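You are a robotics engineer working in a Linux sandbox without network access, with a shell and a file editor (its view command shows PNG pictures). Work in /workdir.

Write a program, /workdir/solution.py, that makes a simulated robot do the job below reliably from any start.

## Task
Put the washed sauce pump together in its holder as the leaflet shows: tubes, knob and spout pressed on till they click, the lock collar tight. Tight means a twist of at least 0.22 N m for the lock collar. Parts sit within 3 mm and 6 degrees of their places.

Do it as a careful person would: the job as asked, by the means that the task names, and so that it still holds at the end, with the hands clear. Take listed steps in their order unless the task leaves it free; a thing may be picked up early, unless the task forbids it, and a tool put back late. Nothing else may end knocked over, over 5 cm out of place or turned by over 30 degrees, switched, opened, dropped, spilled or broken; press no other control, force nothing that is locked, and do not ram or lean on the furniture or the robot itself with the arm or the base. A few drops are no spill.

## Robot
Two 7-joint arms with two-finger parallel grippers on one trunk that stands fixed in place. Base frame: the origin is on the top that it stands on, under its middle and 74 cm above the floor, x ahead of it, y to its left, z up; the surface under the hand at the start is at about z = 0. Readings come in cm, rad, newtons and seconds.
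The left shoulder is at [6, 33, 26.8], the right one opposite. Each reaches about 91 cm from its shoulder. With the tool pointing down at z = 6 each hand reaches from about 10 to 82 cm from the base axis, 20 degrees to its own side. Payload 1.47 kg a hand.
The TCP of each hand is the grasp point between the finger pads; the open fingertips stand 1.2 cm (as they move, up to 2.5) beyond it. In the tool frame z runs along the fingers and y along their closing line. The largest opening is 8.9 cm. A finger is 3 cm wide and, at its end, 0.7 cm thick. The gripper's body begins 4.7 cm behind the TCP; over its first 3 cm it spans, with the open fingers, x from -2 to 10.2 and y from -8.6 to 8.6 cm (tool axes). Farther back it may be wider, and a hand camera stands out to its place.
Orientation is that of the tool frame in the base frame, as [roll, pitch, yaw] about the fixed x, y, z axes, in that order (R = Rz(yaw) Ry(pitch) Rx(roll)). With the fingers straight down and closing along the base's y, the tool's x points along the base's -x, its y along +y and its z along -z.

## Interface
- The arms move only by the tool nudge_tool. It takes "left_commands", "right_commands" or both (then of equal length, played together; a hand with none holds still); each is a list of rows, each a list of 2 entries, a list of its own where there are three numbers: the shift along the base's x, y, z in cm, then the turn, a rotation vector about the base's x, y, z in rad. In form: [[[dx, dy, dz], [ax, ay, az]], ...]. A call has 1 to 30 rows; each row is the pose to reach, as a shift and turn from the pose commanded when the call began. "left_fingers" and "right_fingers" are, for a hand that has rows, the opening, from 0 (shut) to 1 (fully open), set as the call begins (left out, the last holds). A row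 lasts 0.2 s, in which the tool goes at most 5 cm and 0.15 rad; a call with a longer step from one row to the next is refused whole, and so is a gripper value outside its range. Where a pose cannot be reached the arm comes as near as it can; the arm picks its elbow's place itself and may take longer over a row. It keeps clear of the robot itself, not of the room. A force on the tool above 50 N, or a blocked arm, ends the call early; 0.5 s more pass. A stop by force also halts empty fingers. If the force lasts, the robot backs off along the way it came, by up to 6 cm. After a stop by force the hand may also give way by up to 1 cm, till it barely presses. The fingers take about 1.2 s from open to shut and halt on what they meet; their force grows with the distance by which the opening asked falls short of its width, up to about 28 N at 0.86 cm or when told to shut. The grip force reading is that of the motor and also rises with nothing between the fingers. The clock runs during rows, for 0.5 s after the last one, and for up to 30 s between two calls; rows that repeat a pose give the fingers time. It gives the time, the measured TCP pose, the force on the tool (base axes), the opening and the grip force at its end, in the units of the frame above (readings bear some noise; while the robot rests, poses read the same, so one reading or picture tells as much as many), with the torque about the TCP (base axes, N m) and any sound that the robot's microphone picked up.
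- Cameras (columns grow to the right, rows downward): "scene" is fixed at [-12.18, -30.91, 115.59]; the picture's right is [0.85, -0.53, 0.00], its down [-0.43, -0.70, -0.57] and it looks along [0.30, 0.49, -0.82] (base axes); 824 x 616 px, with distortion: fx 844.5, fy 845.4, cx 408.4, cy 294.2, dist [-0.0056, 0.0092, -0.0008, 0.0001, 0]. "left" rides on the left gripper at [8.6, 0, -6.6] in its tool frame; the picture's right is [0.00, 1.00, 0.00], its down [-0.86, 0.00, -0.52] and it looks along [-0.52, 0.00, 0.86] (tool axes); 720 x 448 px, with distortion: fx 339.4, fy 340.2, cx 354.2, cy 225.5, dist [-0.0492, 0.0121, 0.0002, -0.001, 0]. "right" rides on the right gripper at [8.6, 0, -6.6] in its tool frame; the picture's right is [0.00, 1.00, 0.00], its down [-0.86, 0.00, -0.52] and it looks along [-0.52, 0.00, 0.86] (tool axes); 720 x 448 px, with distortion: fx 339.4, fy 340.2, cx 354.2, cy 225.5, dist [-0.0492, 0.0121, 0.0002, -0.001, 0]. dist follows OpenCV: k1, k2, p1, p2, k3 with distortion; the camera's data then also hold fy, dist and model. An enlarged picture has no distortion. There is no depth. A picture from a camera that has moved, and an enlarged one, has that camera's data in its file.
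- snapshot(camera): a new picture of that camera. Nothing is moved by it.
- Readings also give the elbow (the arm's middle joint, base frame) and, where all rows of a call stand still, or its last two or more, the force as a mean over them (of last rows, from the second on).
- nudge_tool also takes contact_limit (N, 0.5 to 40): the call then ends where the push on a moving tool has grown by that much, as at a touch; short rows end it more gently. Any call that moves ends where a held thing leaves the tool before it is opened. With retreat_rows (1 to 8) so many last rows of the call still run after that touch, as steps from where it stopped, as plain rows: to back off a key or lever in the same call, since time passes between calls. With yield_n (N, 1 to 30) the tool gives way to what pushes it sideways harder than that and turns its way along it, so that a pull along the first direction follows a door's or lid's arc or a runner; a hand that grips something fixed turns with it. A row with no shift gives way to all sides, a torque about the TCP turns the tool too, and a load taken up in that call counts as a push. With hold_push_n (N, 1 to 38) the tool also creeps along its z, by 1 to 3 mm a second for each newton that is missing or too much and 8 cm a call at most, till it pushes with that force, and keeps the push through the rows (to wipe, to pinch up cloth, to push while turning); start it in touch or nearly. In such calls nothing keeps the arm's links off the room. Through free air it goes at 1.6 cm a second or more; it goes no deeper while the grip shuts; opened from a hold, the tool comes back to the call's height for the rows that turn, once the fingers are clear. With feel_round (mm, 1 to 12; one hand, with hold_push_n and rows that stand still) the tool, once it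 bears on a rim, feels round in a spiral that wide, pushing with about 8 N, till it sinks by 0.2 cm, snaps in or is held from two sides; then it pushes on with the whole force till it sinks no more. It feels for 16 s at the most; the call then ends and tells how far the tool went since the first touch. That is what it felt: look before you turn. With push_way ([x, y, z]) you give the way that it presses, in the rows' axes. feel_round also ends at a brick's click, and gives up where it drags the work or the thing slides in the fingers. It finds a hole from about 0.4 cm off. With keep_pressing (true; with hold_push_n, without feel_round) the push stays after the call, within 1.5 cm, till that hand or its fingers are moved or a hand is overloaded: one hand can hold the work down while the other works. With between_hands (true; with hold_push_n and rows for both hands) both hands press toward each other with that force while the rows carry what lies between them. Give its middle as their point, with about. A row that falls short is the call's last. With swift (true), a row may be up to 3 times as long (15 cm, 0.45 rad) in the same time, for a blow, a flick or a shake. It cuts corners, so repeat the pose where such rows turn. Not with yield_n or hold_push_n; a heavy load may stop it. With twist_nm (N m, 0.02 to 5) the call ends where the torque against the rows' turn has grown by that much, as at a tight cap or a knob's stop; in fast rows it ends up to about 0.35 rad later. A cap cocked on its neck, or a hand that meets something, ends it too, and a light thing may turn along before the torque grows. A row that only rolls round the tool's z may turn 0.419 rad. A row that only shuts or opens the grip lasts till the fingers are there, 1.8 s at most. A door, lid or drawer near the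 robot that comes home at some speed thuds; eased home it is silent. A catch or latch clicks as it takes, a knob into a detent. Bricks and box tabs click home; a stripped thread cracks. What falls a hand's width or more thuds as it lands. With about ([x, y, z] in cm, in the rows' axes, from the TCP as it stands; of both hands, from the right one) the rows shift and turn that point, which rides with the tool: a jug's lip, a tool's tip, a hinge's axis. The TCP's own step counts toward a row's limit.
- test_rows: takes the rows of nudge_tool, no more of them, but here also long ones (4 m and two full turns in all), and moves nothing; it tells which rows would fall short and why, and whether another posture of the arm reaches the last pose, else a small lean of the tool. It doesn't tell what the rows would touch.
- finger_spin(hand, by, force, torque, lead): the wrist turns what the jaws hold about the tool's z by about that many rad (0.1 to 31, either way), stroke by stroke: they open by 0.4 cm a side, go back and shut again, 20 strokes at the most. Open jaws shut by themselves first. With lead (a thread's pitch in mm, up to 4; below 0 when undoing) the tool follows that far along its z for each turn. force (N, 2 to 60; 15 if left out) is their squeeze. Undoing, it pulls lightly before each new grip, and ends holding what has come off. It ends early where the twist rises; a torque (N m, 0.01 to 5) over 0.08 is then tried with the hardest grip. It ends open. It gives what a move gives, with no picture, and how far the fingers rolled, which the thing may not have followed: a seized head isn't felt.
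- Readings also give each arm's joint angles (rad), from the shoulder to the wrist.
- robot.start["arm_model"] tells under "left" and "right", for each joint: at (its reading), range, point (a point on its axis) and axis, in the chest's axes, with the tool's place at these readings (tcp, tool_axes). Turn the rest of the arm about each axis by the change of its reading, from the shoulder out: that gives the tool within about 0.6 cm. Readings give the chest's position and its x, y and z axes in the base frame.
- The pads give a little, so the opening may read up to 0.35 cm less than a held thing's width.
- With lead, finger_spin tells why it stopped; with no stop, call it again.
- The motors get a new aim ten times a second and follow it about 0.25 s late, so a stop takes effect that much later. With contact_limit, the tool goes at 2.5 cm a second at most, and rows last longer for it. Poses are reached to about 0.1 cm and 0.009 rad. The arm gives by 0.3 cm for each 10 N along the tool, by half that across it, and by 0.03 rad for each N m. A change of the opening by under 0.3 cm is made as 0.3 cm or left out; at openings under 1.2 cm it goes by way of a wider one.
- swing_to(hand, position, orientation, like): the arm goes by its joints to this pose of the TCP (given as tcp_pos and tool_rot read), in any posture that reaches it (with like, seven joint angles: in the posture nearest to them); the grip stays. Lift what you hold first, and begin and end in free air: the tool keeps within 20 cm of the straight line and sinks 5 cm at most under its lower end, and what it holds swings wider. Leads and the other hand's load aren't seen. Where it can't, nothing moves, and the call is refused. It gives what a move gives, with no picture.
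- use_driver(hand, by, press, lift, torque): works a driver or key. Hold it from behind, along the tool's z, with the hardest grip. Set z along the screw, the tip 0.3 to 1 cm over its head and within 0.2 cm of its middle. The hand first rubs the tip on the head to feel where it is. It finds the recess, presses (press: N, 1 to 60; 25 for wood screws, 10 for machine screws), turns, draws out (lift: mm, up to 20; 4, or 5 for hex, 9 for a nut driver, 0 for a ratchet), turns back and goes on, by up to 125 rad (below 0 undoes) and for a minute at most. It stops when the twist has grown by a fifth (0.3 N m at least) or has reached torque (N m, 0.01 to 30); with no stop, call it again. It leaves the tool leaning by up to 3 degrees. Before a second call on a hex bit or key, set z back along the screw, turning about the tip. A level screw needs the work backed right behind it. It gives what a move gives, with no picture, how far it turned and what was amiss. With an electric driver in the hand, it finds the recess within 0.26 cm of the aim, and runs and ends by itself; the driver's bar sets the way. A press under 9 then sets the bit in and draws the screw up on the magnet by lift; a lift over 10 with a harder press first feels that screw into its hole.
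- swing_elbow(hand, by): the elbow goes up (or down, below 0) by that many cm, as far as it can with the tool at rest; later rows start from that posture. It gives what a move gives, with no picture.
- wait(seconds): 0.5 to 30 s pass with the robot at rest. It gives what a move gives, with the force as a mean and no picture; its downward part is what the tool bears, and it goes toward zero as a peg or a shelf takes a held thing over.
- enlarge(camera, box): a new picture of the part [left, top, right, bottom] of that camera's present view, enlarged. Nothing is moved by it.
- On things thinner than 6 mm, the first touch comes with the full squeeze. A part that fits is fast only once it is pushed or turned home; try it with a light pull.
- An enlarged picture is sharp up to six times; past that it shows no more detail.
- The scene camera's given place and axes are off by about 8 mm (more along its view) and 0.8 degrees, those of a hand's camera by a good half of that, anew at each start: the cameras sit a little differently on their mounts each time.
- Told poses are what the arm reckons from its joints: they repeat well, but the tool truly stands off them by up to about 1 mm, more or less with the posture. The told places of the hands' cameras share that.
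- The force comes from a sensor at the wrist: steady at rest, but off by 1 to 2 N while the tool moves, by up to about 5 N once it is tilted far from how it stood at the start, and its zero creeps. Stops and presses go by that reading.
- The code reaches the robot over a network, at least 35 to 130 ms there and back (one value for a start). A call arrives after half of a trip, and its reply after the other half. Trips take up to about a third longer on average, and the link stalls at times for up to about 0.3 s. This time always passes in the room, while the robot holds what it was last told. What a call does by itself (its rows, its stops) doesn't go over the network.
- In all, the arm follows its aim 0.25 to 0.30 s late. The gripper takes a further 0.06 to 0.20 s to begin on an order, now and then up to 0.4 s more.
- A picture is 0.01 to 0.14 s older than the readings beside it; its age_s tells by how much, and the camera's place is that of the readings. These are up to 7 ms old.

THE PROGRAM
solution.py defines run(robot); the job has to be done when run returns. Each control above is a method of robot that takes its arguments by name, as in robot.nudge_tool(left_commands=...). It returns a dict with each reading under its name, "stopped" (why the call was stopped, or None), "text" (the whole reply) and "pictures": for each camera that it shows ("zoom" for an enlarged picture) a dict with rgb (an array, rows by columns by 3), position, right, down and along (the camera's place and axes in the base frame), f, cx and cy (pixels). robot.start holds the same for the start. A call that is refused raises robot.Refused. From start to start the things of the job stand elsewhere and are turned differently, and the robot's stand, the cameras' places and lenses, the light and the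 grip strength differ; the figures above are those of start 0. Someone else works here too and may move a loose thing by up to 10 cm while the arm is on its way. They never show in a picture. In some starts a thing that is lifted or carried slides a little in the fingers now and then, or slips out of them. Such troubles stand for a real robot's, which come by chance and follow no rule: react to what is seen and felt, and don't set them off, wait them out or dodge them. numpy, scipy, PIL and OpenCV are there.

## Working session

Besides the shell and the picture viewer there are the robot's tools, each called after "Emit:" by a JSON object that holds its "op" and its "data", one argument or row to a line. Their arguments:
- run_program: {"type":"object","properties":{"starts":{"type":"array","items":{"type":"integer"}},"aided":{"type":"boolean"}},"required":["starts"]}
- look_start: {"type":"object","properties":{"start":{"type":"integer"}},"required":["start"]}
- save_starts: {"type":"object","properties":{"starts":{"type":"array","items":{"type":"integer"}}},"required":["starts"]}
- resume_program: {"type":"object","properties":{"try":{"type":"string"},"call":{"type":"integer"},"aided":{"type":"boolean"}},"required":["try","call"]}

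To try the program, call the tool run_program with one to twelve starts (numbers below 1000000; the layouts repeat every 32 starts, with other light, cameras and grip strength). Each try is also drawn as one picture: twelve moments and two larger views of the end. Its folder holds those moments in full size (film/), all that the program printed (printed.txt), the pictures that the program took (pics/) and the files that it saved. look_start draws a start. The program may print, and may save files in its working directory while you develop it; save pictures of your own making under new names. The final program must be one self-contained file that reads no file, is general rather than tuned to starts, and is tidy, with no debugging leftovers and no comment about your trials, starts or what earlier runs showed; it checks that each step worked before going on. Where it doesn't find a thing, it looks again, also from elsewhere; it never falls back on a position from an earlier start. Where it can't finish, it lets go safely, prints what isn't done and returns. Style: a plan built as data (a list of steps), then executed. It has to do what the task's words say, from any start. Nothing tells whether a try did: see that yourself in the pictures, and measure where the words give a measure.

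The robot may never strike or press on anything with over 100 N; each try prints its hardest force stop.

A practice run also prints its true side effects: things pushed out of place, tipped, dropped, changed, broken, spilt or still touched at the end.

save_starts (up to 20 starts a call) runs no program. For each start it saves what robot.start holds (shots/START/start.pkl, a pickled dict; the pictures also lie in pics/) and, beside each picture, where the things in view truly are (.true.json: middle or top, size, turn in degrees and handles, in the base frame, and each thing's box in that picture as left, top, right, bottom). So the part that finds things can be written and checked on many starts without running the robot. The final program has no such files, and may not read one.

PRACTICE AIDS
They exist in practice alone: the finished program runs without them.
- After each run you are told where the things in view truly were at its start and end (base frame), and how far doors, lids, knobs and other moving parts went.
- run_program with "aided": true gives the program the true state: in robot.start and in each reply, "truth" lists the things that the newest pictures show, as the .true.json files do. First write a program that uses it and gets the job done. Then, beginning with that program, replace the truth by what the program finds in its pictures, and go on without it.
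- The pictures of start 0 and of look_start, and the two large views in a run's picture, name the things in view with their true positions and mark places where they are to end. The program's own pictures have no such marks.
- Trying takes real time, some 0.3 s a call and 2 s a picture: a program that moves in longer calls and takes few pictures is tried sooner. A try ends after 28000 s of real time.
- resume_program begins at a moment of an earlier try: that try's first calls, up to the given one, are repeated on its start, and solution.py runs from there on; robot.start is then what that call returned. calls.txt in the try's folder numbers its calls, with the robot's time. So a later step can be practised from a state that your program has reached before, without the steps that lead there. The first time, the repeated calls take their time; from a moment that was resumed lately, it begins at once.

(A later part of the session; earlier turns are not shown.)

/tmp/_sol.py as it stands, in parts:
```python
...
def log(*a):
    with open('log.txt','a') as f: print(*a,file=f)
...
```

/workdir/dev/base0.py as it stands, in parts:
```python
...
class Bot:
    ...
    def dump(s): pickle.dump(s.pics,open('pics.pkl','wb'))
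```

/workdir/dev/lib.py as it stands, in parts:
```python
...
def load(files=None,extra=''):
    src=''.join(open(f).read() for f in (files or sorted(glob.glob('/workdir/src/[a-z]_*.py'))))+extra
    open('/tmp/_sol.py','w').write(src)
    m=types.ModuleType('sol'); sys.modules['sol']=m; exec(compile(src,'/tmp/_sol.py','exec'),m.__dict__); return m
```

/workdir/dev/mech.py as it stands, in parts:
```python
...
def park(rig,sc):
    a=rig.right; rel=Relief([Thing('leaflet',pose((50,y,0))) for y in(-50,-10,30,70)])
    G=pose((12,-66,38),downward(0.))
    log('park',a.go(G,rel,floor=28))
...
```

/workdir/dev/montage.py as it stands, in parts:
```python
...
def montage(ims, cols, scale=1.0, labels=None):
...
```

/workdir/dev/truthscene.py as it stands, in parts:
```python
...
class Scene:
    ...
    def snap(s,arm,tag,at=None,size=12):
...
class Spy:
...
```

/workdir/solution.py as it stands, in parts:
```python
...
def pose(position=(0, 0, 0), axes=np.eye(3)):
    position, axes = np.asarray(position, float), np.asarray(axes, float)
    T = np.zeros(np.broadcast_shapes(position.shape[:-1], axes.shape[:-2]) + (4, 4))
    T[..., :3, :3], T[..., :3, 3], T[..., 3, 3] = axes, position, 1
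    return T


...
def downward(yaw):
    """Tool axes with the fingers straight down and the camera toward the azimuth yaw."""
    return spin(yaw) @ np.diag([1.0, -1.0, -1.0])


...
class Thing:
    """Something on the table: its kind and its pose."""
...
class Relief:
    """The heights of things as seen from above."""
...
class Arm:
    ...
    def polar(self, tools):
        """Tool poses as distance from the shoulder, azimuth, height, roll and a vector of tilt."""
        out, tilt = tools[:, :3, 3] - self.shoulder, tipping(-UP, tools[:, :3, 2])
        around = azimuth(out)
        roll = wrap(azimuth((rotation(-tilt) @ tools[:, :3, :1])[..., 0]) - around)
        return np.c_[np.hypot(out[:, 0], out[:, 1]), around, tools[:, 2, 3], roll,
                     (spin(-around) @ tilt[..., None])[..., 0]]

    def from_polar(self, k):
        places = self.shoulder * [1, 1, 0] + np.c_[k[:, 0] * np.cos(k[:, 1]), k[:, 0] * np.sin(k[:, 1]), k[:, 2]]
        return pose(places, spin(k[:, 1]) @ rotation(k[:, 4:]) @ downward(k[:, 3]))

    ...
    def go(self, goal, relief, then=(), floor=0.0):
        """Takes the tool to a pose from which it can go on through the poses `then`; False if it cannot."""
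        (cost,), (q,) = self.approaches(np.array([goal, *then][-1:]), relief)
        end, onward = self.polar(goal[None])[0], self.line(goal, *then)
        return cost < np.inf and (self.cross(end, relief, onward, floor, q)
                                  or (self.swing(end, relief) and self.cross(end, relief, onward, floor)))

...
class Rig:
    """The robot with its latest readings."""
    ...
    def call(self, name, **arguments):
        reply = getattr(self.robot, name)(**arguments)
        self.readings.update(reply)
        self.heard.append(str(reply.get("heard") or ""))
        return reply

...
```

View /workdir/runs/014_start64/film.png

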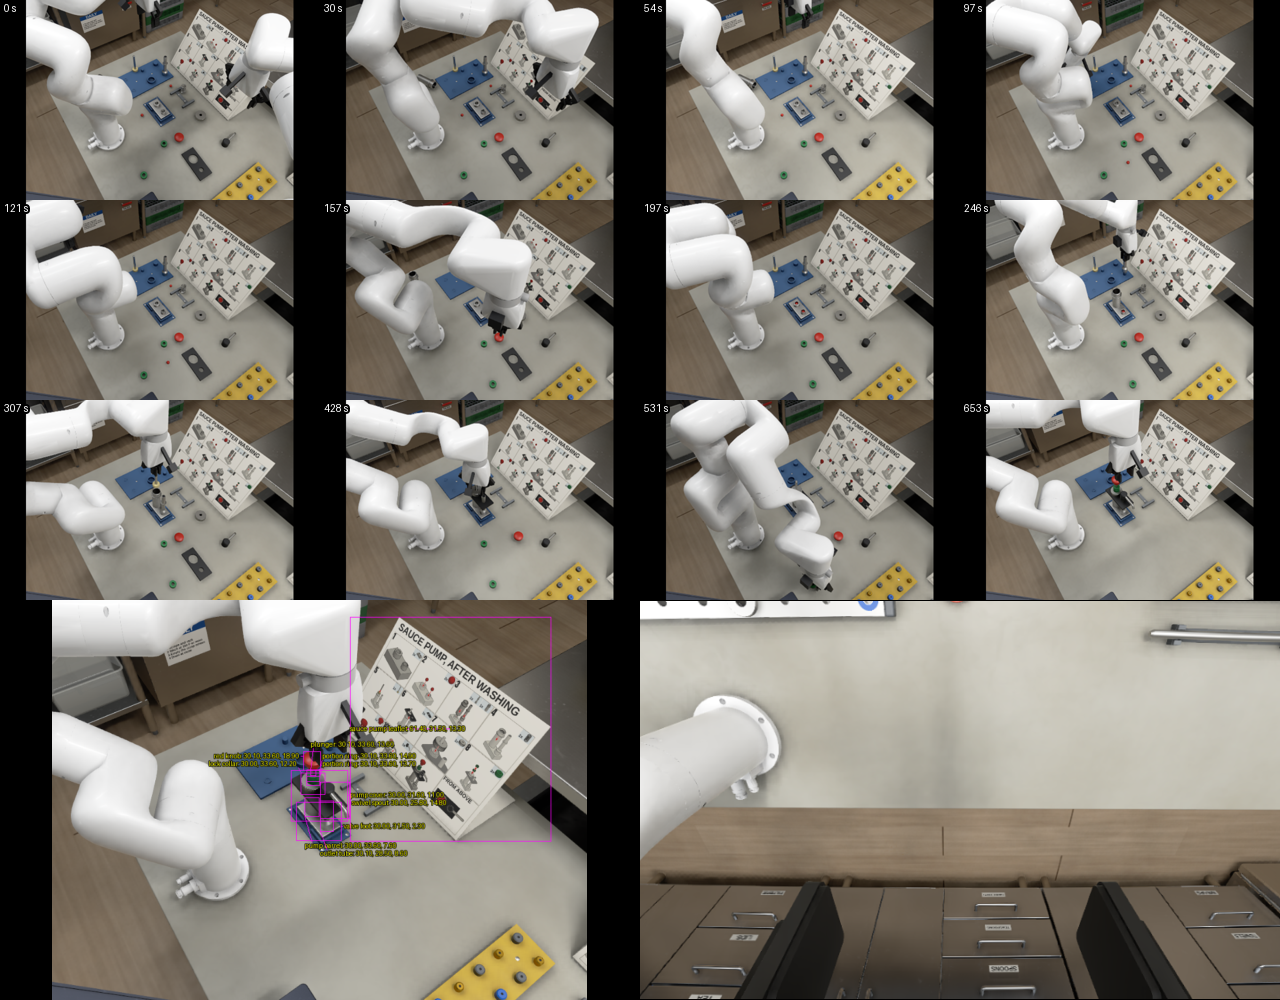

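```bash
cd /workdir; python - <<'EOF'
import re
for l in open('runs/014_start64/log.txt'):
    if 'TRUTH' in l:
        T=eval(l.split('TRUTH')[1]); print([(n,c[2] if n!='foot' else c[:2],y,t) for n,c,y,t in T if n in('collar','barrel','foot','cover','knob','spout','plunger')])
EOF
python - <<'EOF'
import pickle,cv2,sys,numpy as np
sys.path.insert(0,'/workdir/dev'); from montage import montage
P=pickle.load(open('/workdir/runs/014_start64/pics.pkl','rb'))
print([(i,p['tag']) for i,p in enumerate(P) if not p['tag'].startswith('state')])
S=[p for p in P if p['tag'].startswith(('over','done','screwed'))]
cv2.imwrite('/workdir/dev/m0.png',montage([cv2.imdecode(p['picture']['rgb'],1)[...,::-1].copy() for p in S],4,0.66,[p['tag'] for p in S]))
EOF
```

```text
[('plunger', 13.6, 71.0, 0), ('cover', 10.9, -91.0, 0), ('barrel', 7.6, -45.0, 0), ('foot', [30.0, 31.5], -90.0, 0)]
[('plunger', 13.6, 72.0, 0), ('cover', 10.9, -91.0, 0), ('barrel', 7.6, -45.0, 0), ('collar', 12.8, 135.0, 0), ('foot', [30.0, 31.5], -90.0, 0)]
[('plunger', 13.6, 72.0, 0), ('cover', 10.9, -88.0, 0), ('barrel', 7.6, 3.0, 0), ('collar', 12.7, 84.0, 0), ('foot', [30.0, 31.5], -89.0, 0)]
[('plunger', 13.6, 72.0, 0), ('cover', 10.9, -88.0, 0), ('barrel', 7.6, 3.0, 0), ('collar', 12.6, -20.0, 0), ('foot', [30.0, 31.5], -89.0, 0)]
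[('plunger', 13.6, 72.0, 0), ('cover', 10.9, -88.0, 0), ('barrel', 7.6, 3.0, 0), ('collar', 12.6, -123.0, 0), ('foot', [30.0, 31.5], -89.0, 0)]
[('plunger', 13.6, 72.0, 0), ('cover', 10.9, -88.0, 0), ('barrel', 7.6, 3.0, 0), ('collar', 12.5, 133.0, 0), ('foot', [30.0, 31.5], -89.0, 0)]
[('plunger', 13.6, 72.0, 0), ('cover', 10.9, -88.0, 0), ('barrel', 7.6, 3.0, 0), ('collar', 12.5, 30.0, 0), ('foot', [30.0, 31.5], -89.0, 0)]
[('plunger', 13.6, 72.0, 0), ('cover', 10.9, -88.0, 0), ('barrel', 7.6, 3.0, 0), ('collar', 12.4, -73.0, 0), ('foot', [30.0, 31.5], -89.0, 0)]
[('plunger', 13.6, -12.0, 0), ('cover', 10.9, -89.0, 0), ('barrel', 7.6, 3.0, 0), ('collar', 12.4, -176.0, 0), ('foot', [30.0, 31.5], -90.0, 0)]
[('plunger', 13.6, -12.0, 1), ('cover', 10.9, -90.0, 1), ('barrel', 7.6, 2.0, 0), ('collar', 12.3, 82.0, 0), ('foot', [30.0, 31.5], -90.0, 0)]
[('plunger', 13.6, 1.0, 1), ('cover', 11.0, -90.0, 1), ('barrel', 7.6, 2.0, 0), ('collar', 12.3, -22.0, 0), ('foot', [30.0, 31.5], -90.0, 0)]
[('plunger', 13.6, -1.0, 0), ('cover', 11.0, -91.0, 1), ('barrel', 7.7, 1.0, 0), ('collar', 12.3, -125.0, 0), ('foot', [30.0, 31.6], -90.0, 0)]
[('plunger', 13.6, 40.0, 0), ('cover', 11.0, -89.0, 0), ('barrel', 7.7, 3.0, 0), ('collar', 12.3, -177.0, 0), ('foot', [30.0, 31.5], -89.0, 0)]
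[('plunger', 13.6, 40.0, 0), ('cover', 11.0, -89.0, 1), ('barrel', 7.7, 3.0, 1), ('collar', 12.3, -177.0, 1), ('foot', [30.0, 31.5], -89.0, 0)]
[('plunger', 13.6, 40.0, 0), ('cover', 11.0, -89.0, 0), ('barrel', 7.7, 3.0, 0), ('collar', 12.3, -177.0, 0), ('foot', [30.0, 31.5], -89.0, 0)]
[('plunger', 13.6, 40.0, 0), ('cover', 11.0, -89.0, 0), ('barrel', 7.7, 3.0, 0), ('collar', 12.2, -177.0, 0), ('foot', [30.0, 31.5], -89.0, 0)]
[('plunger', 13.6, 40.0, 1), ('cover', 11.0, -89.0, 1), ('barrel', 7.6, 3.0, 1), ('collar', 12.2, -177.0, 1), ('knob', 18.9, 99.0, 0), ('foot', [30.0, 31.5], -89.0, 0)]
[('plunger', 13.6, 43.0, 0), ('cover', 11.0, -89.0, 0), ('barrel', 7.6, 3.0, 0), ('collar', 12.2, -177.0, 0), ('knob', 18.9, 102.0, 0), ('foot', [30.0, 31.5], -89.0, 0)]
[('plunger', 13.6, 43.0, 0), ('cover', 11.0, -89.0, 0), ('barrel', 7.6, 3.0, 0), ('collar', 12.2, -177.0, 0), ('knob', 18.9, 102.0, 0), ('spout', 14.8, -91.0, 0), ('foot', [30.0, 31.5], -89.0, 0)]
[(0, 'look knob'), (1, 'look knob'), (2, 'look cover'), (3, 'held cover'), (4, 'over cover'), (5, 'done cover'), (7, 'look collar'), (8, 'held collar'), (9, 'over collar'), (22, 'screwed'), (23, 'done collar'), (25, 'look ring 1'), (26, 'held ring 1'), (27, 'over ring 1'), (28, 'done ring 1'), (30, 'look ring 2'), (31, 'held ring 2'), (32, 'over ring 2'), (33, 'done ring 2'), (35, 'look knob'), (36, 'held knob'), (37, 'over knob'), (39, 'done knob'), (41, 'look spout'), (42, 'held spout'), (43, 'over spout'), (44, 'done spout')]
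```

View /workdir/dev/m0.png

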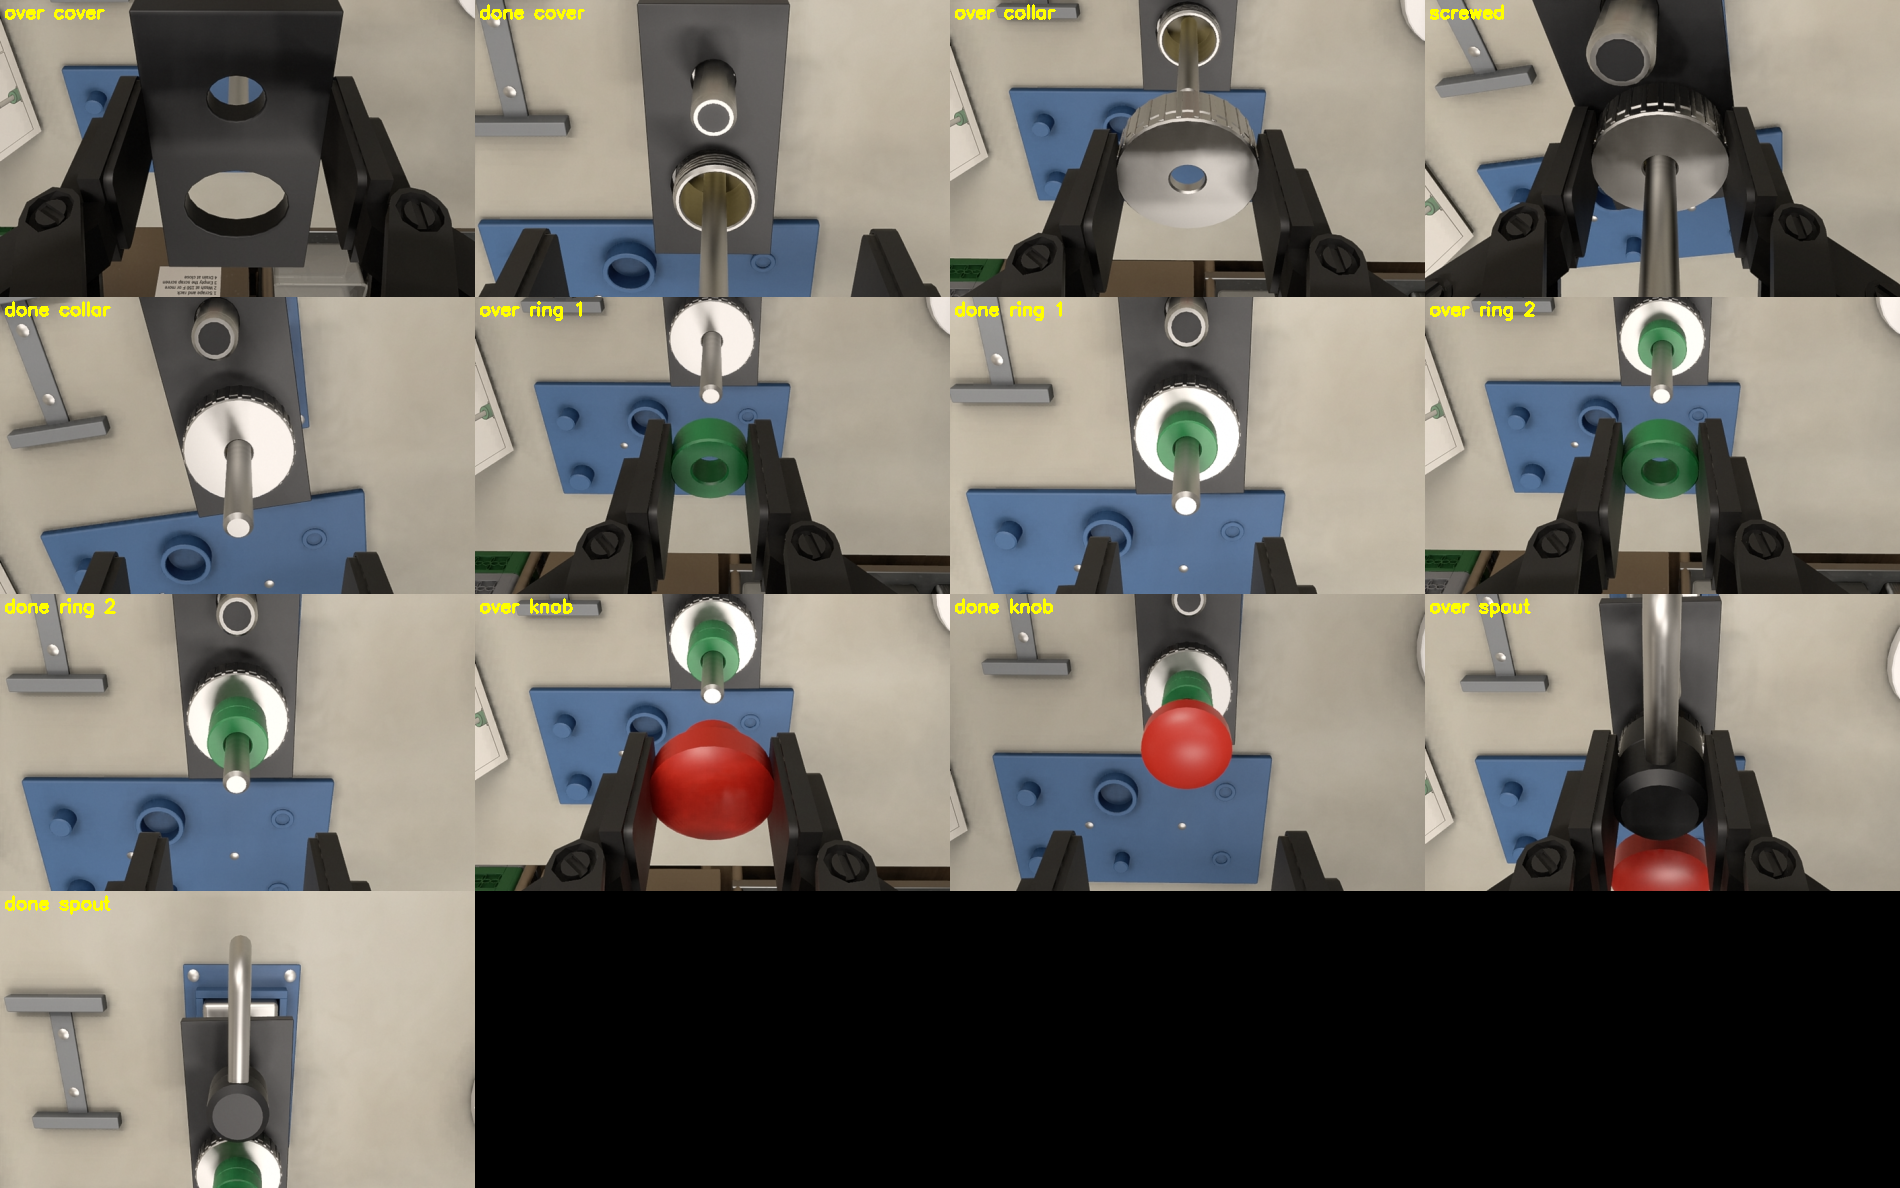

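```bash
cd /workdir; cat > dev/collect.py <<'EOF'
def run(robot):
    rig=Rig(Spy(robot)); sc=Scene(rig)
    pickle.dump({k:v for k,v in robot.start.items() if k!='pictures'},open('start.pkl','wb'))
    T=list(robot.start['truth'])
    tube=[t for t in T if t['name']=='outlet tube'][0]['centre']; S=np.array([tube[0]-14.5,tube[1]-16,0])
    rel=Relief([Thing('station',pose(S)),Thing('leaflet',pose(S+[21,0,0])),Thing('mast',pose())])
    park(rig,sc); a=rig.left
    r=rig.call('snapshot',camera='scene'); p=dict(r['pictures']['scene']); p['rgb']=cv2.imencode('.png',p['rgb'])[1]
    sc.pics.append(dict(picture=p,tag='scene',side='scene',truth=r.get('truth'),readings={k:v for k,v in rig.readings.items() if k not in('pictures','text','arm_model','truth')}))
    sc.snap(a,'survey')
    for x,y,yaw in [(16,28,180),(-5.4,20,180),(3,18,90),(13.4,20,0),(-7,20,0),(13.4,0,0),(-7,-20,0),(13.4,-20,0),(3,-10,-90),(-5.4,0,180),(-5.4,-20,180),(16,-28,180)]:
        k=a.polar(pose(S+[x,y,31],downward(np.radians(yaw)))[None]); k[0,0]=np.clip(k[0,0],29,66); k[0,3]=np.clip(k[0,3],-2.7,2.7)
        ok=a.go(a.from_polar(k)[0],rel,floor=27); log('survey',x,y,yaw,ok)
        sc.snap(a,'survey')
EOF
cat src/[a-z]_*.py dev/truthscene.py dev/mech.py dev/collect.py > solution.py
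```

```text
(no output)
```

Emit:
{"op": "run_program", "data": {
  "starts": [128,129,130,131,132,133,134,135,136,137,138],
  "aided": true
}}

```text
start 128: the program ran to its end; ended at 46 s after 43 calls; force stops 0; side effects: none; picture: runs/015_start128/film.png
truly, at the start (base frame, cm): valve ball middle [22.4, 33.7, 0.7], turned 94.0 degrees; valve ball middle [42.6, 39.8, 0.7], turned 24.0 degrees; return spring middle [45.6, 34.1, 2.3], turned 35.0 degrees; plunger middle [33.8, 58.1, 5.8], turned 161.0 degrees; pump cover middle [28.1, 3.6, 0.4], turned -93.0 degrees; portion ring middle [22.5, 17.2, 0.6], turned -104.0 degrees; pump barrel middle [18.1, 58.8, 2.1], turned 114.0 degrees; outlet tube middle [44.5, 47.5, 6.8], turned -90.0 degrees; lock collar middle [43.2, 18.9, 0.9], turned -96.0 degrees; red knob middle [28.8, 15.5, 1.5], turned -171.0 degrees; swivel spout middle [45.6, 3.6, 1.6], turned 8.0 degrees; grey wash jet middle [45.0, -11.5, 1.8], turned -90.0 degrees; brass rinse nozzle middle [40.0, -11.5, 1.8], turned -90.0 degrees; grey wash jet middle [35.0, -11.5, 1.8], turned -90.0 degrees; brass rinse nozzle middle [45.0, -16.5, 1.8], turned -90.0 degrees; grey wash jet middle [40.0, -16.5, 1.8], turned -90.0 degrees
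truly, at the end (base frame, cm): valve ball middle [22.4, 33.7, 0.7], turned 94.0 degrees; valve ball middle [42.6, 39.8, 0.7], turned 24.0 degrees; return spring middle [45.6, 34.1, 2.3], turned 35.0 degrees; plunger middle [33.8, 58.1, 5.8], turned 161.0 degrees; pump cover middle [28.1, 3.6, 0.4], turned -93.0 degrees; portion ring middle [22.5, 17.2, 0.6], turned -104.0 degrees; pump barrel middle [18.1, 58.8, 2.1], turned 114.0 degrees; outlet tube middle [44.5, 47.5, 6.8], turned -90.0 degrees; lock collar middle [43.2, 18.9, 0.9], turned -96.0 degrees; red knob middle [28.8, 15.5, 1.5], turned -171.0 degrees; swivel spout middle [45.6, 3.6, 1.6], turned 8.0 degrees; grey wash jet middle [45.0, -11.5, 1.8], turned -90.0 degrees; brass rinse nozzle middle [40.0, -11.5, 1.8], turned -90.0 degrees; grey wash jet middle [35.0, -11.5, 1.8], turned -90.0 degrees; brass rinse nozzle middle [45.0, -16.5, 1.8], turned -90.0 degrees; grey wash jet middle [40.0, -16.5, 1.8], turned -90.0 degrees

start 129: the program ran to its end; ended at 59 s after 51 calls; force stops 0; side effects: none; picture: runs/015_start129/film.png
truly, at the start (base frame, cm): valve ball middle [26.5, 51.8, 1.7], turned -127.0 degrees; valve ball middle [43.0, 57.6, 1.5], turned -3.0 degrees; return spring middle [10.7, 60.1, 2.3], turned 20.0 degrees; plunger middle [16.2, 57.9, 5.0], turned -7.0 degrees; pump cover middle [17.8, 39.8, 0.4], turned -178.0 degrees; portion ring middle [25.1, 19.2, 0.6], turned 45.0 degrees; portion ring middle [19.3, 18.3, 0.6], turned -164.0 degrees; pump barrel middle [27.0, 62.1, 2.8], turned 116.0 degrees; outlet tube middle [44.5, 52.5, 6.8], turned -90.0 degrees; lock collar middle [32.8, 4.0, 0.9], turned 71.0 degrees; red knob middle [32.6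, 22.9, 1.5], turned 160.0 degrees; swivel spout middle [46.1, 42.6, 1.6], turned 127.0 degrees; brass rinse nozzle middle [40.0, -6.5, 1.8], turned -90.0 degrees; grey wash jet middle [35.0, -6.5, 1.8], turned -90.0 degrees; grey wash jet middle [45.0, -6.5, 1.8], turned -90.0 degrees; brass rinse nozzle middle [30.0, -6.5, 1.8], turned -90.0 degrees
truly, at the end (base frame, cm): valve ball middle [26.5, 51.8, 1.7], turned -127.0 degrees; valve ball middle [43.0, 57.6, 1.5], turned -3.0 degrees; return spring middle [10.7, 60.1, 2.3], turned 20.0 degrees; plunger middle [16.2, 57.9, 5.0], turned -7.0 degrees; pump cover middle [17.8, 39.8, 0.4], turned -178.0 degrees; portion ring middle [25.1, 19.2, 0.6], turned 45.0 degrees; portion ring middle [19.3, 18.3, 0.6], turned -164.0 degrees; pump barrel middle [27.0, 62.1, 2.8], turned 116.0 degrees; outlet tube middle [44.5, 52.5, 6.8], turned -90.0 degrees; lock collar middle [32.8, 4.0, 0.9], turned 71.0 degrees; red knob middle [32.6, 22.9, 1.5], turned 160.0 degrees; swivel spout middle [46.1, 42.6, 1.6], turned 127.0 degrees; grey wash jet middle [45.0, -6.5, 1.8], turned -90.0 degrees; brass rinse nozzle middle [40.0, -6.5, 1.8], turned -90.0 degrees; grey wash jet middle [35.0, -6.5, 1.8], turned -90.0 degrees; brass rinse nozzle middle [45.0, -11.5, 1.8], turned -90.0 degrees

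start 130: the program ran to its end; ended at 60 s after 53 calls; force stops 0; side effects: none; picture: runs/015_start130/film.png
truly, at the start (base frame, cm): valve ball middle [40.6, 40.1, 0.7], turned -103.0 degrees; valve ball middle [33.4, 36.7, 0.7], turned 96.0 degrees; return spring middle [33.3, 11.1, 2.3], turned 109.0 degrees; plunger middle [26.7, -14.3, 5.0], turned -43.0 degrees; pump cover middle [41.9, 8.1, 1.4], turned 90.0 degrees; portion ring middle [30.6, -4.3, 0.6], turned 156.0 degrees; portion ring middle [40.7, -4.1, 0.6], turned 95.0 degrees; pump barrel middle [20.4, 31.8, 2.8], turned 92.0 degrees; outlet tube middle [39.5, 22.5, 6.8], turned -90.0 degrees; lock collar middle [14.4, 12.8, 0.9], turned 95.0 degrees; red knob middle [22.9, -5.1, 1.5], turned 126.0 degrees; swivel spout middle [14.7, -14.6, 1.6], turned -26.0 degrees; sauce pump leaflet middle [56.4, 6.5, 13.3], turned -90.0 degrees; valve foot middle [25.0, 6.5, 2.3], turned -90.0 degrees; grey wash jet middle [40.0, -36.5, 1.8], turned -90.0 degrees; brass rinse nozzle middle [35.0, -36.5, 1.8], turned -90.0 degrees
truly, at the end (base frame, cm): return spring middle [33.3, 11.1, 2.3], turned 109.0 degrees; plunger middle [26.7, -14.3, 5.0], turned -43.0 degrees; pump cover middle [41.9, 8.1, 1.4], turned 90.0 degrees; portion ring middle [30.6, -4.3, 0.6], turned 156.0 degrees; portion ring middle [40.7, -4.1, 0.6], turned 95.0 degrees; pump barrel middle [20.4, 31.8, 2.8], turned 92.0 degrees; lock collar middle [14.4, 12.8, 0.9], turned 95.0 degrees; red knob middle [22.9, -5.1, 1.5], turned 126.0 degrees; swivel spout middle [14.7, -14.6, 1.6], turned -26.0 degrees; grey wash jet middle [40.0, -36.5, 1.8], turned -90.0 degrees; brass rinse nozzle middle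 [35.0, -36.5, 1.8], turned -90.0 degrees; grey wash jet middle [30.0, -36.5, 1.8], turned -90.0 degrees; brass rinse nozzle middle [40.0, -41.5, 1.8], turned -90.0 degrees; grey wash jet middle [35.0, -41.5, 1.8], turned -90.0 degrees; brass rinse nozzle middle [25.0, -36.5, 1.8], turned -90.0 degrees; blue drive jet middle [30.0, -41.5, 1.8], turned -90.0 degrees

start 131: the program ran to its end; ended at 46 s after 43 calls; force stops 0; side effects: none; picture: runs/015_start131/film.png
truly, at the start (base frame, cm): valve ball middle [54.9, 57.9, 0.7], turned -142.0 degrees; valve ball middle [30.6, 57.4, 1.5], turned -40.0 degrees; return spring middle [29.4, 18.8, 2.3], turned 61.0 degrees; plunger middle [15.8, 58.7, 5.0], turned 77.0 degrees; pump cover middle [40.2, 35.4, 1.6], turned 125.0 degrees; portion ring middle [9.9, 11.4, 0.6], turned -38.0 degrees; pump barrel middle [42.4, 59.4, 2.5], turned 41.0 degrees; outlet tube middle [44.5, 47.5, 6.8], turned -90.0 degrees; lock collar middle [20.2, 34.2, 0.9], turned -137.0 degrees; red knob middle [34.0, 10.6, 1.5], turned 125.0 degrees; swivel spout middle [25.3, 11.7, 1.6], turned 15.0 degrees; grey wash jet middle [45.0, -11.5, 1.8], turned -90.0 degrees; brass rinse nozzle middle [40.0, -11.5, 1.8], turned -90.0 degrees; grey wash jet middle [35.0, -11.5, 1.8], turned -90.0 degrees; sauce pump leaflet middle [60.7, 31.0, 13.3], turned -89.0 degrees; brass rinse nozzle middle [45.0, -16.5, 1.8], turned -90.0 degrees
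truly, at the end (base frame, cm): valve ball middle [54.9, 57.9, 0.7], turned -142.0 degrees; valve ball middle [30.6, 57.4, 1.5], turned -40.0 degrees; return spring middle [29.4, 18.8, 2.3], turned 61.0 degrees; plunger middle [15.8, 58.7, 5.0], turned 77.0 degrees; pump cover middle [40.2, 35.4, 1.6], turned 125.0 degrees; portion ring middle [9.9, 11.4, 0.6], turned -38.0 degrees; pump barrel middle [42.4, 59.4, 2.5], turned 41.0 degrees; outlet tube middle [44.5, 47.5, 6.8], turned -90.0 degrees; lock collar middle [20.2, 34.2, 0.9], turned -137.0 degrees; red knob middle [34.0, 10.6, 1.5], turned 125.0 degrees; swivel spout middle [25.3, 11.7, 1.6], turned 15.0 degrees; grey wash jet middle [45.0, -11.5, 1.8], turned -90.0 degrees; brass rinse nozzle middle [40.0, -11.5, 1.8], turned -90.0 degrees; grey wash jet middle [35.0, -11.5, 1.8], turned -90.0 degrees; brass rinse nozzle middle [45.0, -16.5, 1.8], turned -90.0 degrees; grey wash jet middle [40.0, -16.5, 1.8], turned -90.0 degrees

start 132: the program ran to its end; ended at 62 s after 49 calls; force stops 0; side effects: none; picture: runs/015_start132/film.png
truly, at the start (base frame, cm): valve ball middle [32.7, 57.0, 1.5], turned 154.0 degrees; valve ball middle [20.2, 15.6, 0.7], turned 179.0 degrees; return spring middle [16.8, 56.0, 2.3], turned -2.0 degrees; plunger middle [37.0, 56.0, 5.8], turned 14.0 degrees; pump cover middle [42.0, 33.4, 1.5], turned 132.0 degrees; portion ring middle [43.8, 45.7, 0.6], turned 12.0 degrees; portion ring middle [20.5, 37.3, 0.6], turned 112.0 degrees; pump barrel middle [22.1, 67.7, 2.1], turned 21.0 degrees; outlet tube middle [44.5, 52.5, 6.8], turned -90.0 degrees; lock collar middle [43.4, 13.6, 0.9], turned 63.0 degrees; red knob middle [14.5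, 40.4, 1.5], turned 77.0 degrees; swivel spout middle [9.9, 22.6, 1.6], turned 49.0 degrees; grey wash jet middle [45.0, -6.5, 1.8], turned -90.0 degrees; brass rinse nozzle middle [40.0, -6.5, 1.8], turned -90.0 degrees; brass rinse nozzle middle [45.0, -11.5, 1.8], turned -90.0 degrees; grey wash jet middle [40.0, -11.5, 1.8], turned -90.0 degrees
truly, at the end (base frame, cm): valve ball middle [32.7, 57.0, 1.5], turned 154.0 degrees; valve ball middle [20.2, 15.6, 0.7], turned 179.0 degrees; return spring middle [16.8, 56.0, 2.3], turned -2.0 degrees; plunger middle [37.0, 56.0, 5.8], turned 14.0 degrees; pump cover middle [42.0, 33.4, 1.5], turned 132.0 degrees; portion ring middle [43.8, 45.7, 0.6], turned 12.0 degrees; portion ring middle [20.5, 37.3, 0.6], turned 112.0 degrees; pump barrel middle [22.1, 67.7, 2.1], turned 21.0 degrees; outlet tube middle [44.5, 52.5, 6.8], turned -90.0 degrees; lock collar middle [43.4, 13.6, 0.9], turned 63.0 degrees; red knob middle [14.5, 40.4, 1.5], turned 77.0 degrees; swivel spout middle [9.9, 22.6, 1.6], turned 49.0 degrees; grey wash jet middle [45.0, -6.5, 1.8], turned -90.0 degrees; brass rinse nozzle middle [40.0, -6.5, 1.8], turned -90.0 degrees; grey wash jet middle [35.0, -6.5, 1.8], turned -90.0 degrees; brass rinse nozzle middle [45.0, -11.5, 1.8], turned -90.0 degrees

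start 133: the program ran to its end; ended at 49 s after 47 calls; force stops 0; side effects: none; picture: runs/015_start133/film.png
truly, at the start (base frame, cm): valve ball middle [57.5, 28.6, 0.7], turned 130.0 degrees; valve ball middle [11.5, -4.2, 0.7], turned -114.0 degrees; return spring middle [36.7, 10.1, 1.2], turned -177.0 degrees; plunger middle [32.2, 19.1, 5.8], turned -123.0 degrees; pump cover middle [46.4, 6.3, 1.6], turned -104.0 degrees; portion ring middle [13.3, -27.3, 0.6], turned -15.0 degrees; portion ring middle [45.8, -11.6, 0.6], turned 9.0 degrees; pump barrel middle [16.1, 22.9, 2.1], turned -153.0 degrees; outlet tube middle [44.5, 17.5, 6.8], turned -90.0 degrees; lock collar middle [14.0, -9.9, 0.9], turned -128.0 degrees; red knob middle [25.6, -13.5, 1.5], turned -171.0 degrees; swivel spout middle [36.4, -18.8, 1.6], turned -124.0 degrees; sauce pump leaflet middle [61.4, 1.5, 13.3], turned -90.0 degrees; valve foot middle [30.0, 1.5, 2.3], turned -90.0 degrees; grey wash jet middle [45.0, -41.5, 1.8], turned -90.0 degrees; brass rinse nozzle middle [40.0, -41.5, 1.8], turned -90.0 degrees
truly, at the end (base frame, cm): valve ball middle [57.5, 28.6, 0.7], turned 130.0 degrees; valve ball middle [11.5, -4.2, 0.7], turned -114.0 degrees; return spring middle [36.7, 10.1, 1.2], turned -177.0 degrees; plunger middle [32.2, 19.1, 5.8], turned -123.0 degrees; pump cover middle [46.4, 6.3, 1.6], turned -104.0 degrees; portion ring middle [13.3, -27.3, 0.6], turned -15.0 degrees; portion ring middle [45.8, -11.6, 0.6], turned 9.0 degrees; pump barrel middle [16.1, 22.9, 2.1], turned -153.0 degrees; outlet tube middle [44.5, 17.5, 6.8], turned -90.0 degrees; lock collar middle [14.0, -9.9, 0.9], turned -128.0 degrees; red knob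 middle [25.6, -13.5, 1.5], turned -171.0 degrees; swivel spout middle [36.4, -18.8, 1.6], turned -124.0 degrees; valve foot middle [30.0, 1.5, 2.3], turned -90.0 degrees; blue drive jet middle [25.0, -41.5, 1.8], turned -90.0 degrees; brass rinse nozzle middle [30.0, -41.5, 1.8], turned -90.0 degrees; grey wash jet middle [35.0, -41.5, 1.8], turned -90.0 degrees

start 134: the program ran to its end; ended at 46 s after 43 calls; force stops 0; side effects: none; picture: runs/015_start134/film.png
truly, at the start (base frame, cm): valve ball middle [46.2, 40.3, 0.7], turned 52.0 degrees; valve ball middle [17.7, 41.8, 0.7], turned 119.0 degrees; return spring middle [16.0, 61.0, 2.3], turned 33.0 degrees; plunger middle [17.1, 34.8, 5.0], turned 72.0 degrees; pump cover middle [42.1, 22.4, 1.1], turned -148.0 degrees; portion ring middle [26.0, 9.2, 0.6], turned -93.0 degrees; portion ring middle [36.1, 33.9, 0.6], turned 104.0 degrees; pump barrel middle [33.2, 53.7, 2.9], turned -89.0 degrees; outlet tube middle [44.5, 47.5, 6.8], turned -90.0 degrees; lock collar middle [30.8, 16.8, 0.9], turned 64.0 degrees; red knob middle [22.0, 15.6, 1.5], turned 36.0 degrees; swivel spout middle [40.4, 11.0, 1.6], turned 123.0 degrees; grey wash jet middle [45.0, -11.5, 1.8], turned -90.0 degrees; brass rinse nozzle middle [40.0, -11.5, 1.8], turned -90.0 degrees; grey wash jet middle [35.0, -11.5, 1.8], turned -90.0 degrees; brass rinse nozzle middle [45.0, -16.5, 1.8], turned -90.0 degrees
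truly, at the end (base frame, cm): valve ball middle [46.2, 40.3, 0.7], turned 52.0 degrees; valve ball middle [17.7, 41.8, 0.7], turned 119.0 degrees; return spring middle [16.0, 61.0, 2.3], turned 33.0 degrees; plunger middle [17.1, 34.8, 5.0], turned 72.0 degrees; pump cover middle [42.1, 22.4, 1.1], turned -148.0 degrees; portion ring middle [26.0, 9.2, 0.6], turned -93.0 degrees; portion ring middle [36.1, 33.9, 0.6], turned 104.0 degrees; pump barrel middle [33.2, 53.7, 2.9], turned -89.0 degrees; outlet tube middle [44.5, 47.5, 6.8], turned -90.0 degrees; lock collar middle [30.8, 16.8, 0.9], turned 64.0 degrees; red knob middle [22.0, 15.6, 1.5], turned 36.0 degrees; swivel spout middle [40.4, 11.0, 1.6], turned 123.0 degrees; grey wash jet middle [45.0, -11.5, 1.8], turned -90.0 degrees; brass rinse nozzle middle [40.0, -11.5, 1.8], turned -90.0 degrees; grey wash jet middle [35.0, -11.5, 1.8], turned -90.0 degrees; brass rinse nozzle middle [45.0, -16.5, 1.8], turned -90.0 degrees

start 135: the program ran to its end; ended at 47 s after 47 calls; force stops 0; side effects: none; picture: runs/015_start135/film.png
truly, at the start (base frame, cm): valve ball middle [24.6, 21.0, 1.5], turned 113.0 degrees; valve ball middle [40.1, 11.4, 0.7], turned 51.0 degrees; return spring middle [46.2, 34.4, 2.3], turned -142.0 degrees; plunger middle [14.2, 8.8, 5.0], turned -80.0 degrees; pump cover middle [41.4, -1.9, 1.5], turned 153.0 degrees; portion ring middle [31.0, -32.8, 0.6], turned 39.0 degrees; portion ring middle [16.0, 1.8, 0.6], turned -78.0 degrees; pump barrel middle [40.3, 26.2, 2.8], turned 101.0 degrees; outlet tube middle [44.5, 17.5, 6.8], turned -90.0 degrees; lock collar middle [25.1, -9.7, 0.9], turned 100.0 degrees; red knob middle [35.2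, -13.7, 1.5], turned -34.0 degrees; swivel spout middle [44.1, -22.3, 1.6], turned -88.0 degrees; valve foot middle [30.0, 1.5, 2.3], turned -90.0 degrees; sauce pump leaflet middle [61.4, 1.5, 13.3], turned -90.0 degrees; brass rinse nozzle middle [40.0, -41.5, 1.8], turned -90.0 degrees; grey wash jet middle [35.0, -41.5, 1.8], turned -90.0 degrees
truly, at the end (base frame, cm): valve ball middle [24.6, 21.0, 1.5], turned 113.0 degrees; valve ball middle [40.1, 11.4, 0.7], turned 51.0 degrees; return spring middle [46.2, 34.4, 2.3], turned -142.0 degrees; plunger middle [14.2, 8.8, 5.0], turned -80.0 degrees; pump cover middle [41.4, -1.9, 1.5], turned 153.0 degrees; portion ring middle [31.0, -32.8, 0.6], turned 39.0 degrees; portion ring middle [16.0, 1.8, 0.6], turned -78.0 degrees; pump barrel middle [40.3, 26.2, 2.8], turned 101.0 degrees; outlet tube middle [44.5, 17.5, 6.8], turned -90.0 degrees; lock collar middle [25.1, -9.7, 0.9], turned 100.0 degrees; red knob middle [35.2, -13.7, 1.5], turned -34.0 degrees; swivel spout middle [44.1, -22.3, 1.6], turned -88.0 degrees; valve foot middle [30.0, 1.5, 2.3], turned -90.0 degrees; blue drive jet middle [25.0, -41.5, 1.8], turned -90.0 degrees; brass rinse nozzle middle [30.0, -41.5, 1.8], turned -90.0 degrees; grey wash jet middle [35.0, -41.5, 1.8], turned -90.0 degrees

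start 136: the program ran to its end; ended at 46 s after 43 calls; force stops 0; side effects: none; picture: runs/015_start136/film.png
truly, at the start (base frame, cm): valve ball middle [22.7, 24.6, 0.7], turned -62.0 degrees; valve ball middle [17.4, 42.8, 0.7], turned 144.0 degrees; return spring middle [51.8, 61.9, 2.3], turned -7.0 degrees; plunger middle [30.7, 47.7, 5.8], turned 117.0 degrees; pump cover middle [36.6, 19.1, 1.4], turned -9.0 degrees; portion ring middle [38.3, 20.7, 0.6], turned -166.0 degrees; portion ring middle [20.0, 31.2, 0.6], turned 18.0 degrees; pump barrel middle [39.0, 55.9, 2.9], turned -78.0 degrees; outlet tube middle [44.5, 47.5, 6.8], turned -90.0 degrees; lock collar middle [18.6, 18.3, 0.9], turned 155.0 degrees; red knob middle [23.6, 2.6, 1.5], turned 108.0 degrees; swivel spout middle [32.0, 2.2, 1.6], turned 3.0 degrees; grey wash jet middle [45.0, -11.5, 1.8], turned -90.0 degrees; brass rinse nozzle middle [40.0, -11.5, 1.8], turned -90.0 degrees; sauce pump leaflet middle [58.8, 30.0, 13.3], turned -92.0 degrees; grey wash jet middle [35.0, -11.5, 1.8], turned -90.0 degrees
truly, at the end (base frame, cm): valve ball middle [22.7, 24.6, 0.7], turned -62.0 degrees; valve ball middle [17.4, 42.8, 0.7], turned 144.0 degrees; return spring middle [51.8, 61.9, 2.3], turned -7.0 degrees; plunger middle [30.7, 47.7, 5.8], turned 117.0 degrees; pump cover middle [36.6, 19.1, 1.4], turned -9.0 degrees; portion ring middle [20.0, 31.2, 0.6], turned 18.0 degrees; pump barrel middle [39.0, 55.9, 2.9], turned -78.0 degrees; outlet tube middle [44.5, 47.5, 6.8], turned -90.0 degrees; lock collar middle [18.6, 18.3, 0.9], turned 155.0 degrees; red knob middle [23.6, 2.6, 1.5], turned 108.0 degrees; swivel spout middle [32.0, 2.2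, 1.6], turned 3.0 degrees; grey wash jet middle [45.0, -11.5, 1.8], turned -90.0 degrees; brass rinse nozzle middle [40.0, -11.5, 1.8], turned -90.0 degrees; grey wash jet middle [35.0, -11.5, 1.8], turned -90.0 degrees; brass rinse nozzle middle [45.0, -16.5, 1.8], turned -90.0 degrees; grey wash jet middle [40.0, -16.5, 1.8], turned -90.0 degrees

start 137: the program ran to its end; ended at 43 s after 43 calls; force stops 0; side effects: none; picture: runs/015_start137/film.png
truly, at the start (base frame, cm): valve ball middle [45.8, 38.9, 0.7], turned -43.0 degrees; valve ball middle [18.5, 28.5, 0.7], turned -21.0 degrees; plunger middle [38.4, 38.2, 5.0], turned -173.0 degrees; pump cover middle [40.9, 27.2, 1.6], turned -43.0 degrees; portion ring middle [38.8, 17.1, 0.6], turned 35.0 degrees; portion ring middle [23.5, 25.6, 0.6], turned 155.0 degrees; pump barrel middle [22.0, 35.3, 2.0], turned -131.0 degrees; outlet tube middle [44.5, 47.5, 6.8], turned -90.0 degrees; lock collar middle [10.2, 14.1, 0.9], turned 101.0 degrees; red knob middle [27.6, 12.5, 1.5], turned 29.0 degrees; swivel spout middle [32.6, 3.2, 1.6], turned -57.0 degrees; valve foot middle [30.0, 31.5, 2.3], turned -90.0 degrees; sauce pump leaflet middle [61.4, 31.5, 13.3], turned -90.0 degrees; brass rinse nozzle middle [40.0, -11.5, 1.8], turned -90.0 degrees; grey wash jet middle [35.0, -11.5, 1.8], turned -90.0 degrees; grey wash jet middle [45.0, -11.5, 1.8], turned -90.0 degrees
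truly, at the end (base frame, cm): valve ball middle [45.8, 38.9, 0.7], turned -43.0 degrees; valve ball middle [18.5, 28.5, 0.7], turned -21.0 degrees; plunger middle [38.4, 38.2, 5.0], turned -173.0 degrees; pump cover middle [40.9, 27.2, 1.6], turned -43.0 degrees; portion ring middle [38.8, 17.1, 0.6], turned 35.0 degrees; portion ring middle [23.5, 25.6, 0.6], turned 155.0 degrees; pump barrel middle [22.0, 35.3, 2.0], turned -131.0 degrees; outlet tube middle [44.5, 47.5, 6.8], turned -90.0 degrees; lock collar middle [10.2, 14.1, 0.9], turned 101.0 degrees; red knob middle [27.6, 12.5, 1.5], turned 29.0 degrees; swivel spout middle [32.6, 3.2, 1.6], turned -57.0 degrees; grey wash jet middle [45.0, -11.5, 1.8], turned -90.0 degrees; brass rinse nozzle middle [40.0, -11.5, 1.8], turned -90.0 degrees; grey wash jet middle [35.0, -11.5, 1.8], turned -90.0 degrees; brass rinse nozzle middle [45.0, -16.5, 1.8], turned -90.0 degrees; grey wash jet middle [40.0, -16.5, 1.8], turned -90.0 degrees

start 138: the program ran to its end; ended at 45 s after 44 calls; force stops 0; side effects: none; picture: runs/015_start138/film.png
truly, at the start (base frame, cm): valve ball middle [39.7, 22.0, 1.5], turned 139.0 degrees; valve ball middle [43.8, -8.5, 0.7], turned -86.0 degrees; return spring middle [23.9, 20.7, 3.1], turned -35.0 degrees; plunger middle [38.5, -0.5, 5.0], turned 49.0 degrees; pump cover middle [35.3, 11.7, 1.1], turned 11.0 degrees; portion ring middle [43.0, -23.2, 0.6], turned -111.0 degrees; portion ring middle [17.7, -13.6, 0.6], turned -28.0 degrees; pump barrel middle [21.9, 3.8, 2.1], turned -60.0 degrees; outlet tube middle [44.5, 17.5, 6.8], turned -90.0 degrees; lock collar middle [28.1, -27.5, 0.9], turned 52.0 degrees; red knob middle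 [25.1, -14.3, 1.5], turned 4.0 degrees; swivel spout middle [33.6, -14.7, 1.6], turned -86.0 degrees; valve foot middle [30.0, 1.5, 2.3], turned -90.0 degrees; sauce pump leaflet middle [60.6, 2.4, 13.3], turned -89.0 degrees; grey wash jet middle [35.0, -41.5, 1.8], turned -90.0 degrees; brass rinse nozzle middle [30.0, -41.5, 1.8], turned -90.0 degrees
truly, at the end (base frame, cm): valve ball middle [39.7, 22.0, 1.5], turned 139.0 degrees; valve ball middle [43.8, -8.5, 0.7], turned -86.0 degrees; return spring middle [23.9, 20.7, 3.1], turned -35.0 degrees; plunger middle [38.5, -0.5, 5.0], turned 49.0 degrees; pump cover middle [35.3, 11.7, 1.1], turned 11.0 degrees; portion ring middle [43.0, -23.2, 0.6], turned -111.0 degrees; portion ring middle [17.7, -13.6, 0.6], turned -28.0 degrees; pump barrel middle [21.9, 3.8, 2.1], turned -60.0 degrees; outlet tube middle [44.5, 17.5, 6.8], turned -90.0 degrees; lock collar middle [28.1, -27.5, 0.9], turned 52.0 degrees; red knob middle [25.1, -14.3, 1.5], turned 4.0 degrees; swivel spout middle [33.6, -14.7, 1.6], turned -86.0 degrees; valve foot middle [30.0, 1.5, 2.3], turned -90.0 degrees; blue drive jet middle [25.0, -41.5, 1.8], turned -90.0 degrees; brass rinse nozzle middle [30.0, -41.5, 1.8], turned -90.0 degrees; grey wash jet middle [35.0, -41.5, 1.8], turned -90.0 degrees
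```

```bash
cd /workdir; grep -c False runs/015*/log.txt; grep -h "False\|test " runs/015*/log.txt | cut -c1-200 | head; python - <<'EOF'
import pickle,cv2,sys,numpy as np
sys.path.insert(0,'/workdir/dev'); from montage import montage
P=pickle.load(open('/workdir/runs/015_start133/pics.pkl','rb'))
cv2.imwrite('/workdir/dev/m0.png',montage([cv2.imdecode(p['picture']['rgb'],1)[...,::-1].copy() for p in P[2:]],3,0.9,range(12)))
EOF
```

```text
runs/015_start128/log.txt:0
runs/015_start129/log.txt:0
runs/015_start130/log.txt:0
runs/015_start131/log.txt:0
runs/015_start132/log.txt:0
runs/015_start133/log.txt:1
runs/015_start134/log.txt:0
runs/015_start135/log.txt:1
runs/015_start136/log.txt:0
runs/015_start137/log.txt:0
runs/015_start138/log.txt:1
42 test left left hand would fall short: row 14, 15, 16, 17, 18, 19, 20, 21 (row 14: the arm would meet the robot's body; short by 0.3 cm and 1.501 rad; another posture of the arm reaches the last pos
8 test left left hand would fall short: row 13, 14, 15, 16, 17, 18, 19, 20 (row 13: the arm would meet the robot's body; short by 0.1 cm and 1.885 rad; another posture of the arm reaches the last pose
40 test left left hand would fall short: row 14, 15, 16, 17, 18, 19, 20, 21 (row 14: the arm would meet the robot's body; short by 0.3 cm and 1.501 rad; another posture of the arm reaches the last pos
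survey 16 -28 180 False
survey 16 -28 180 False
survey 16 -28 180 False
```

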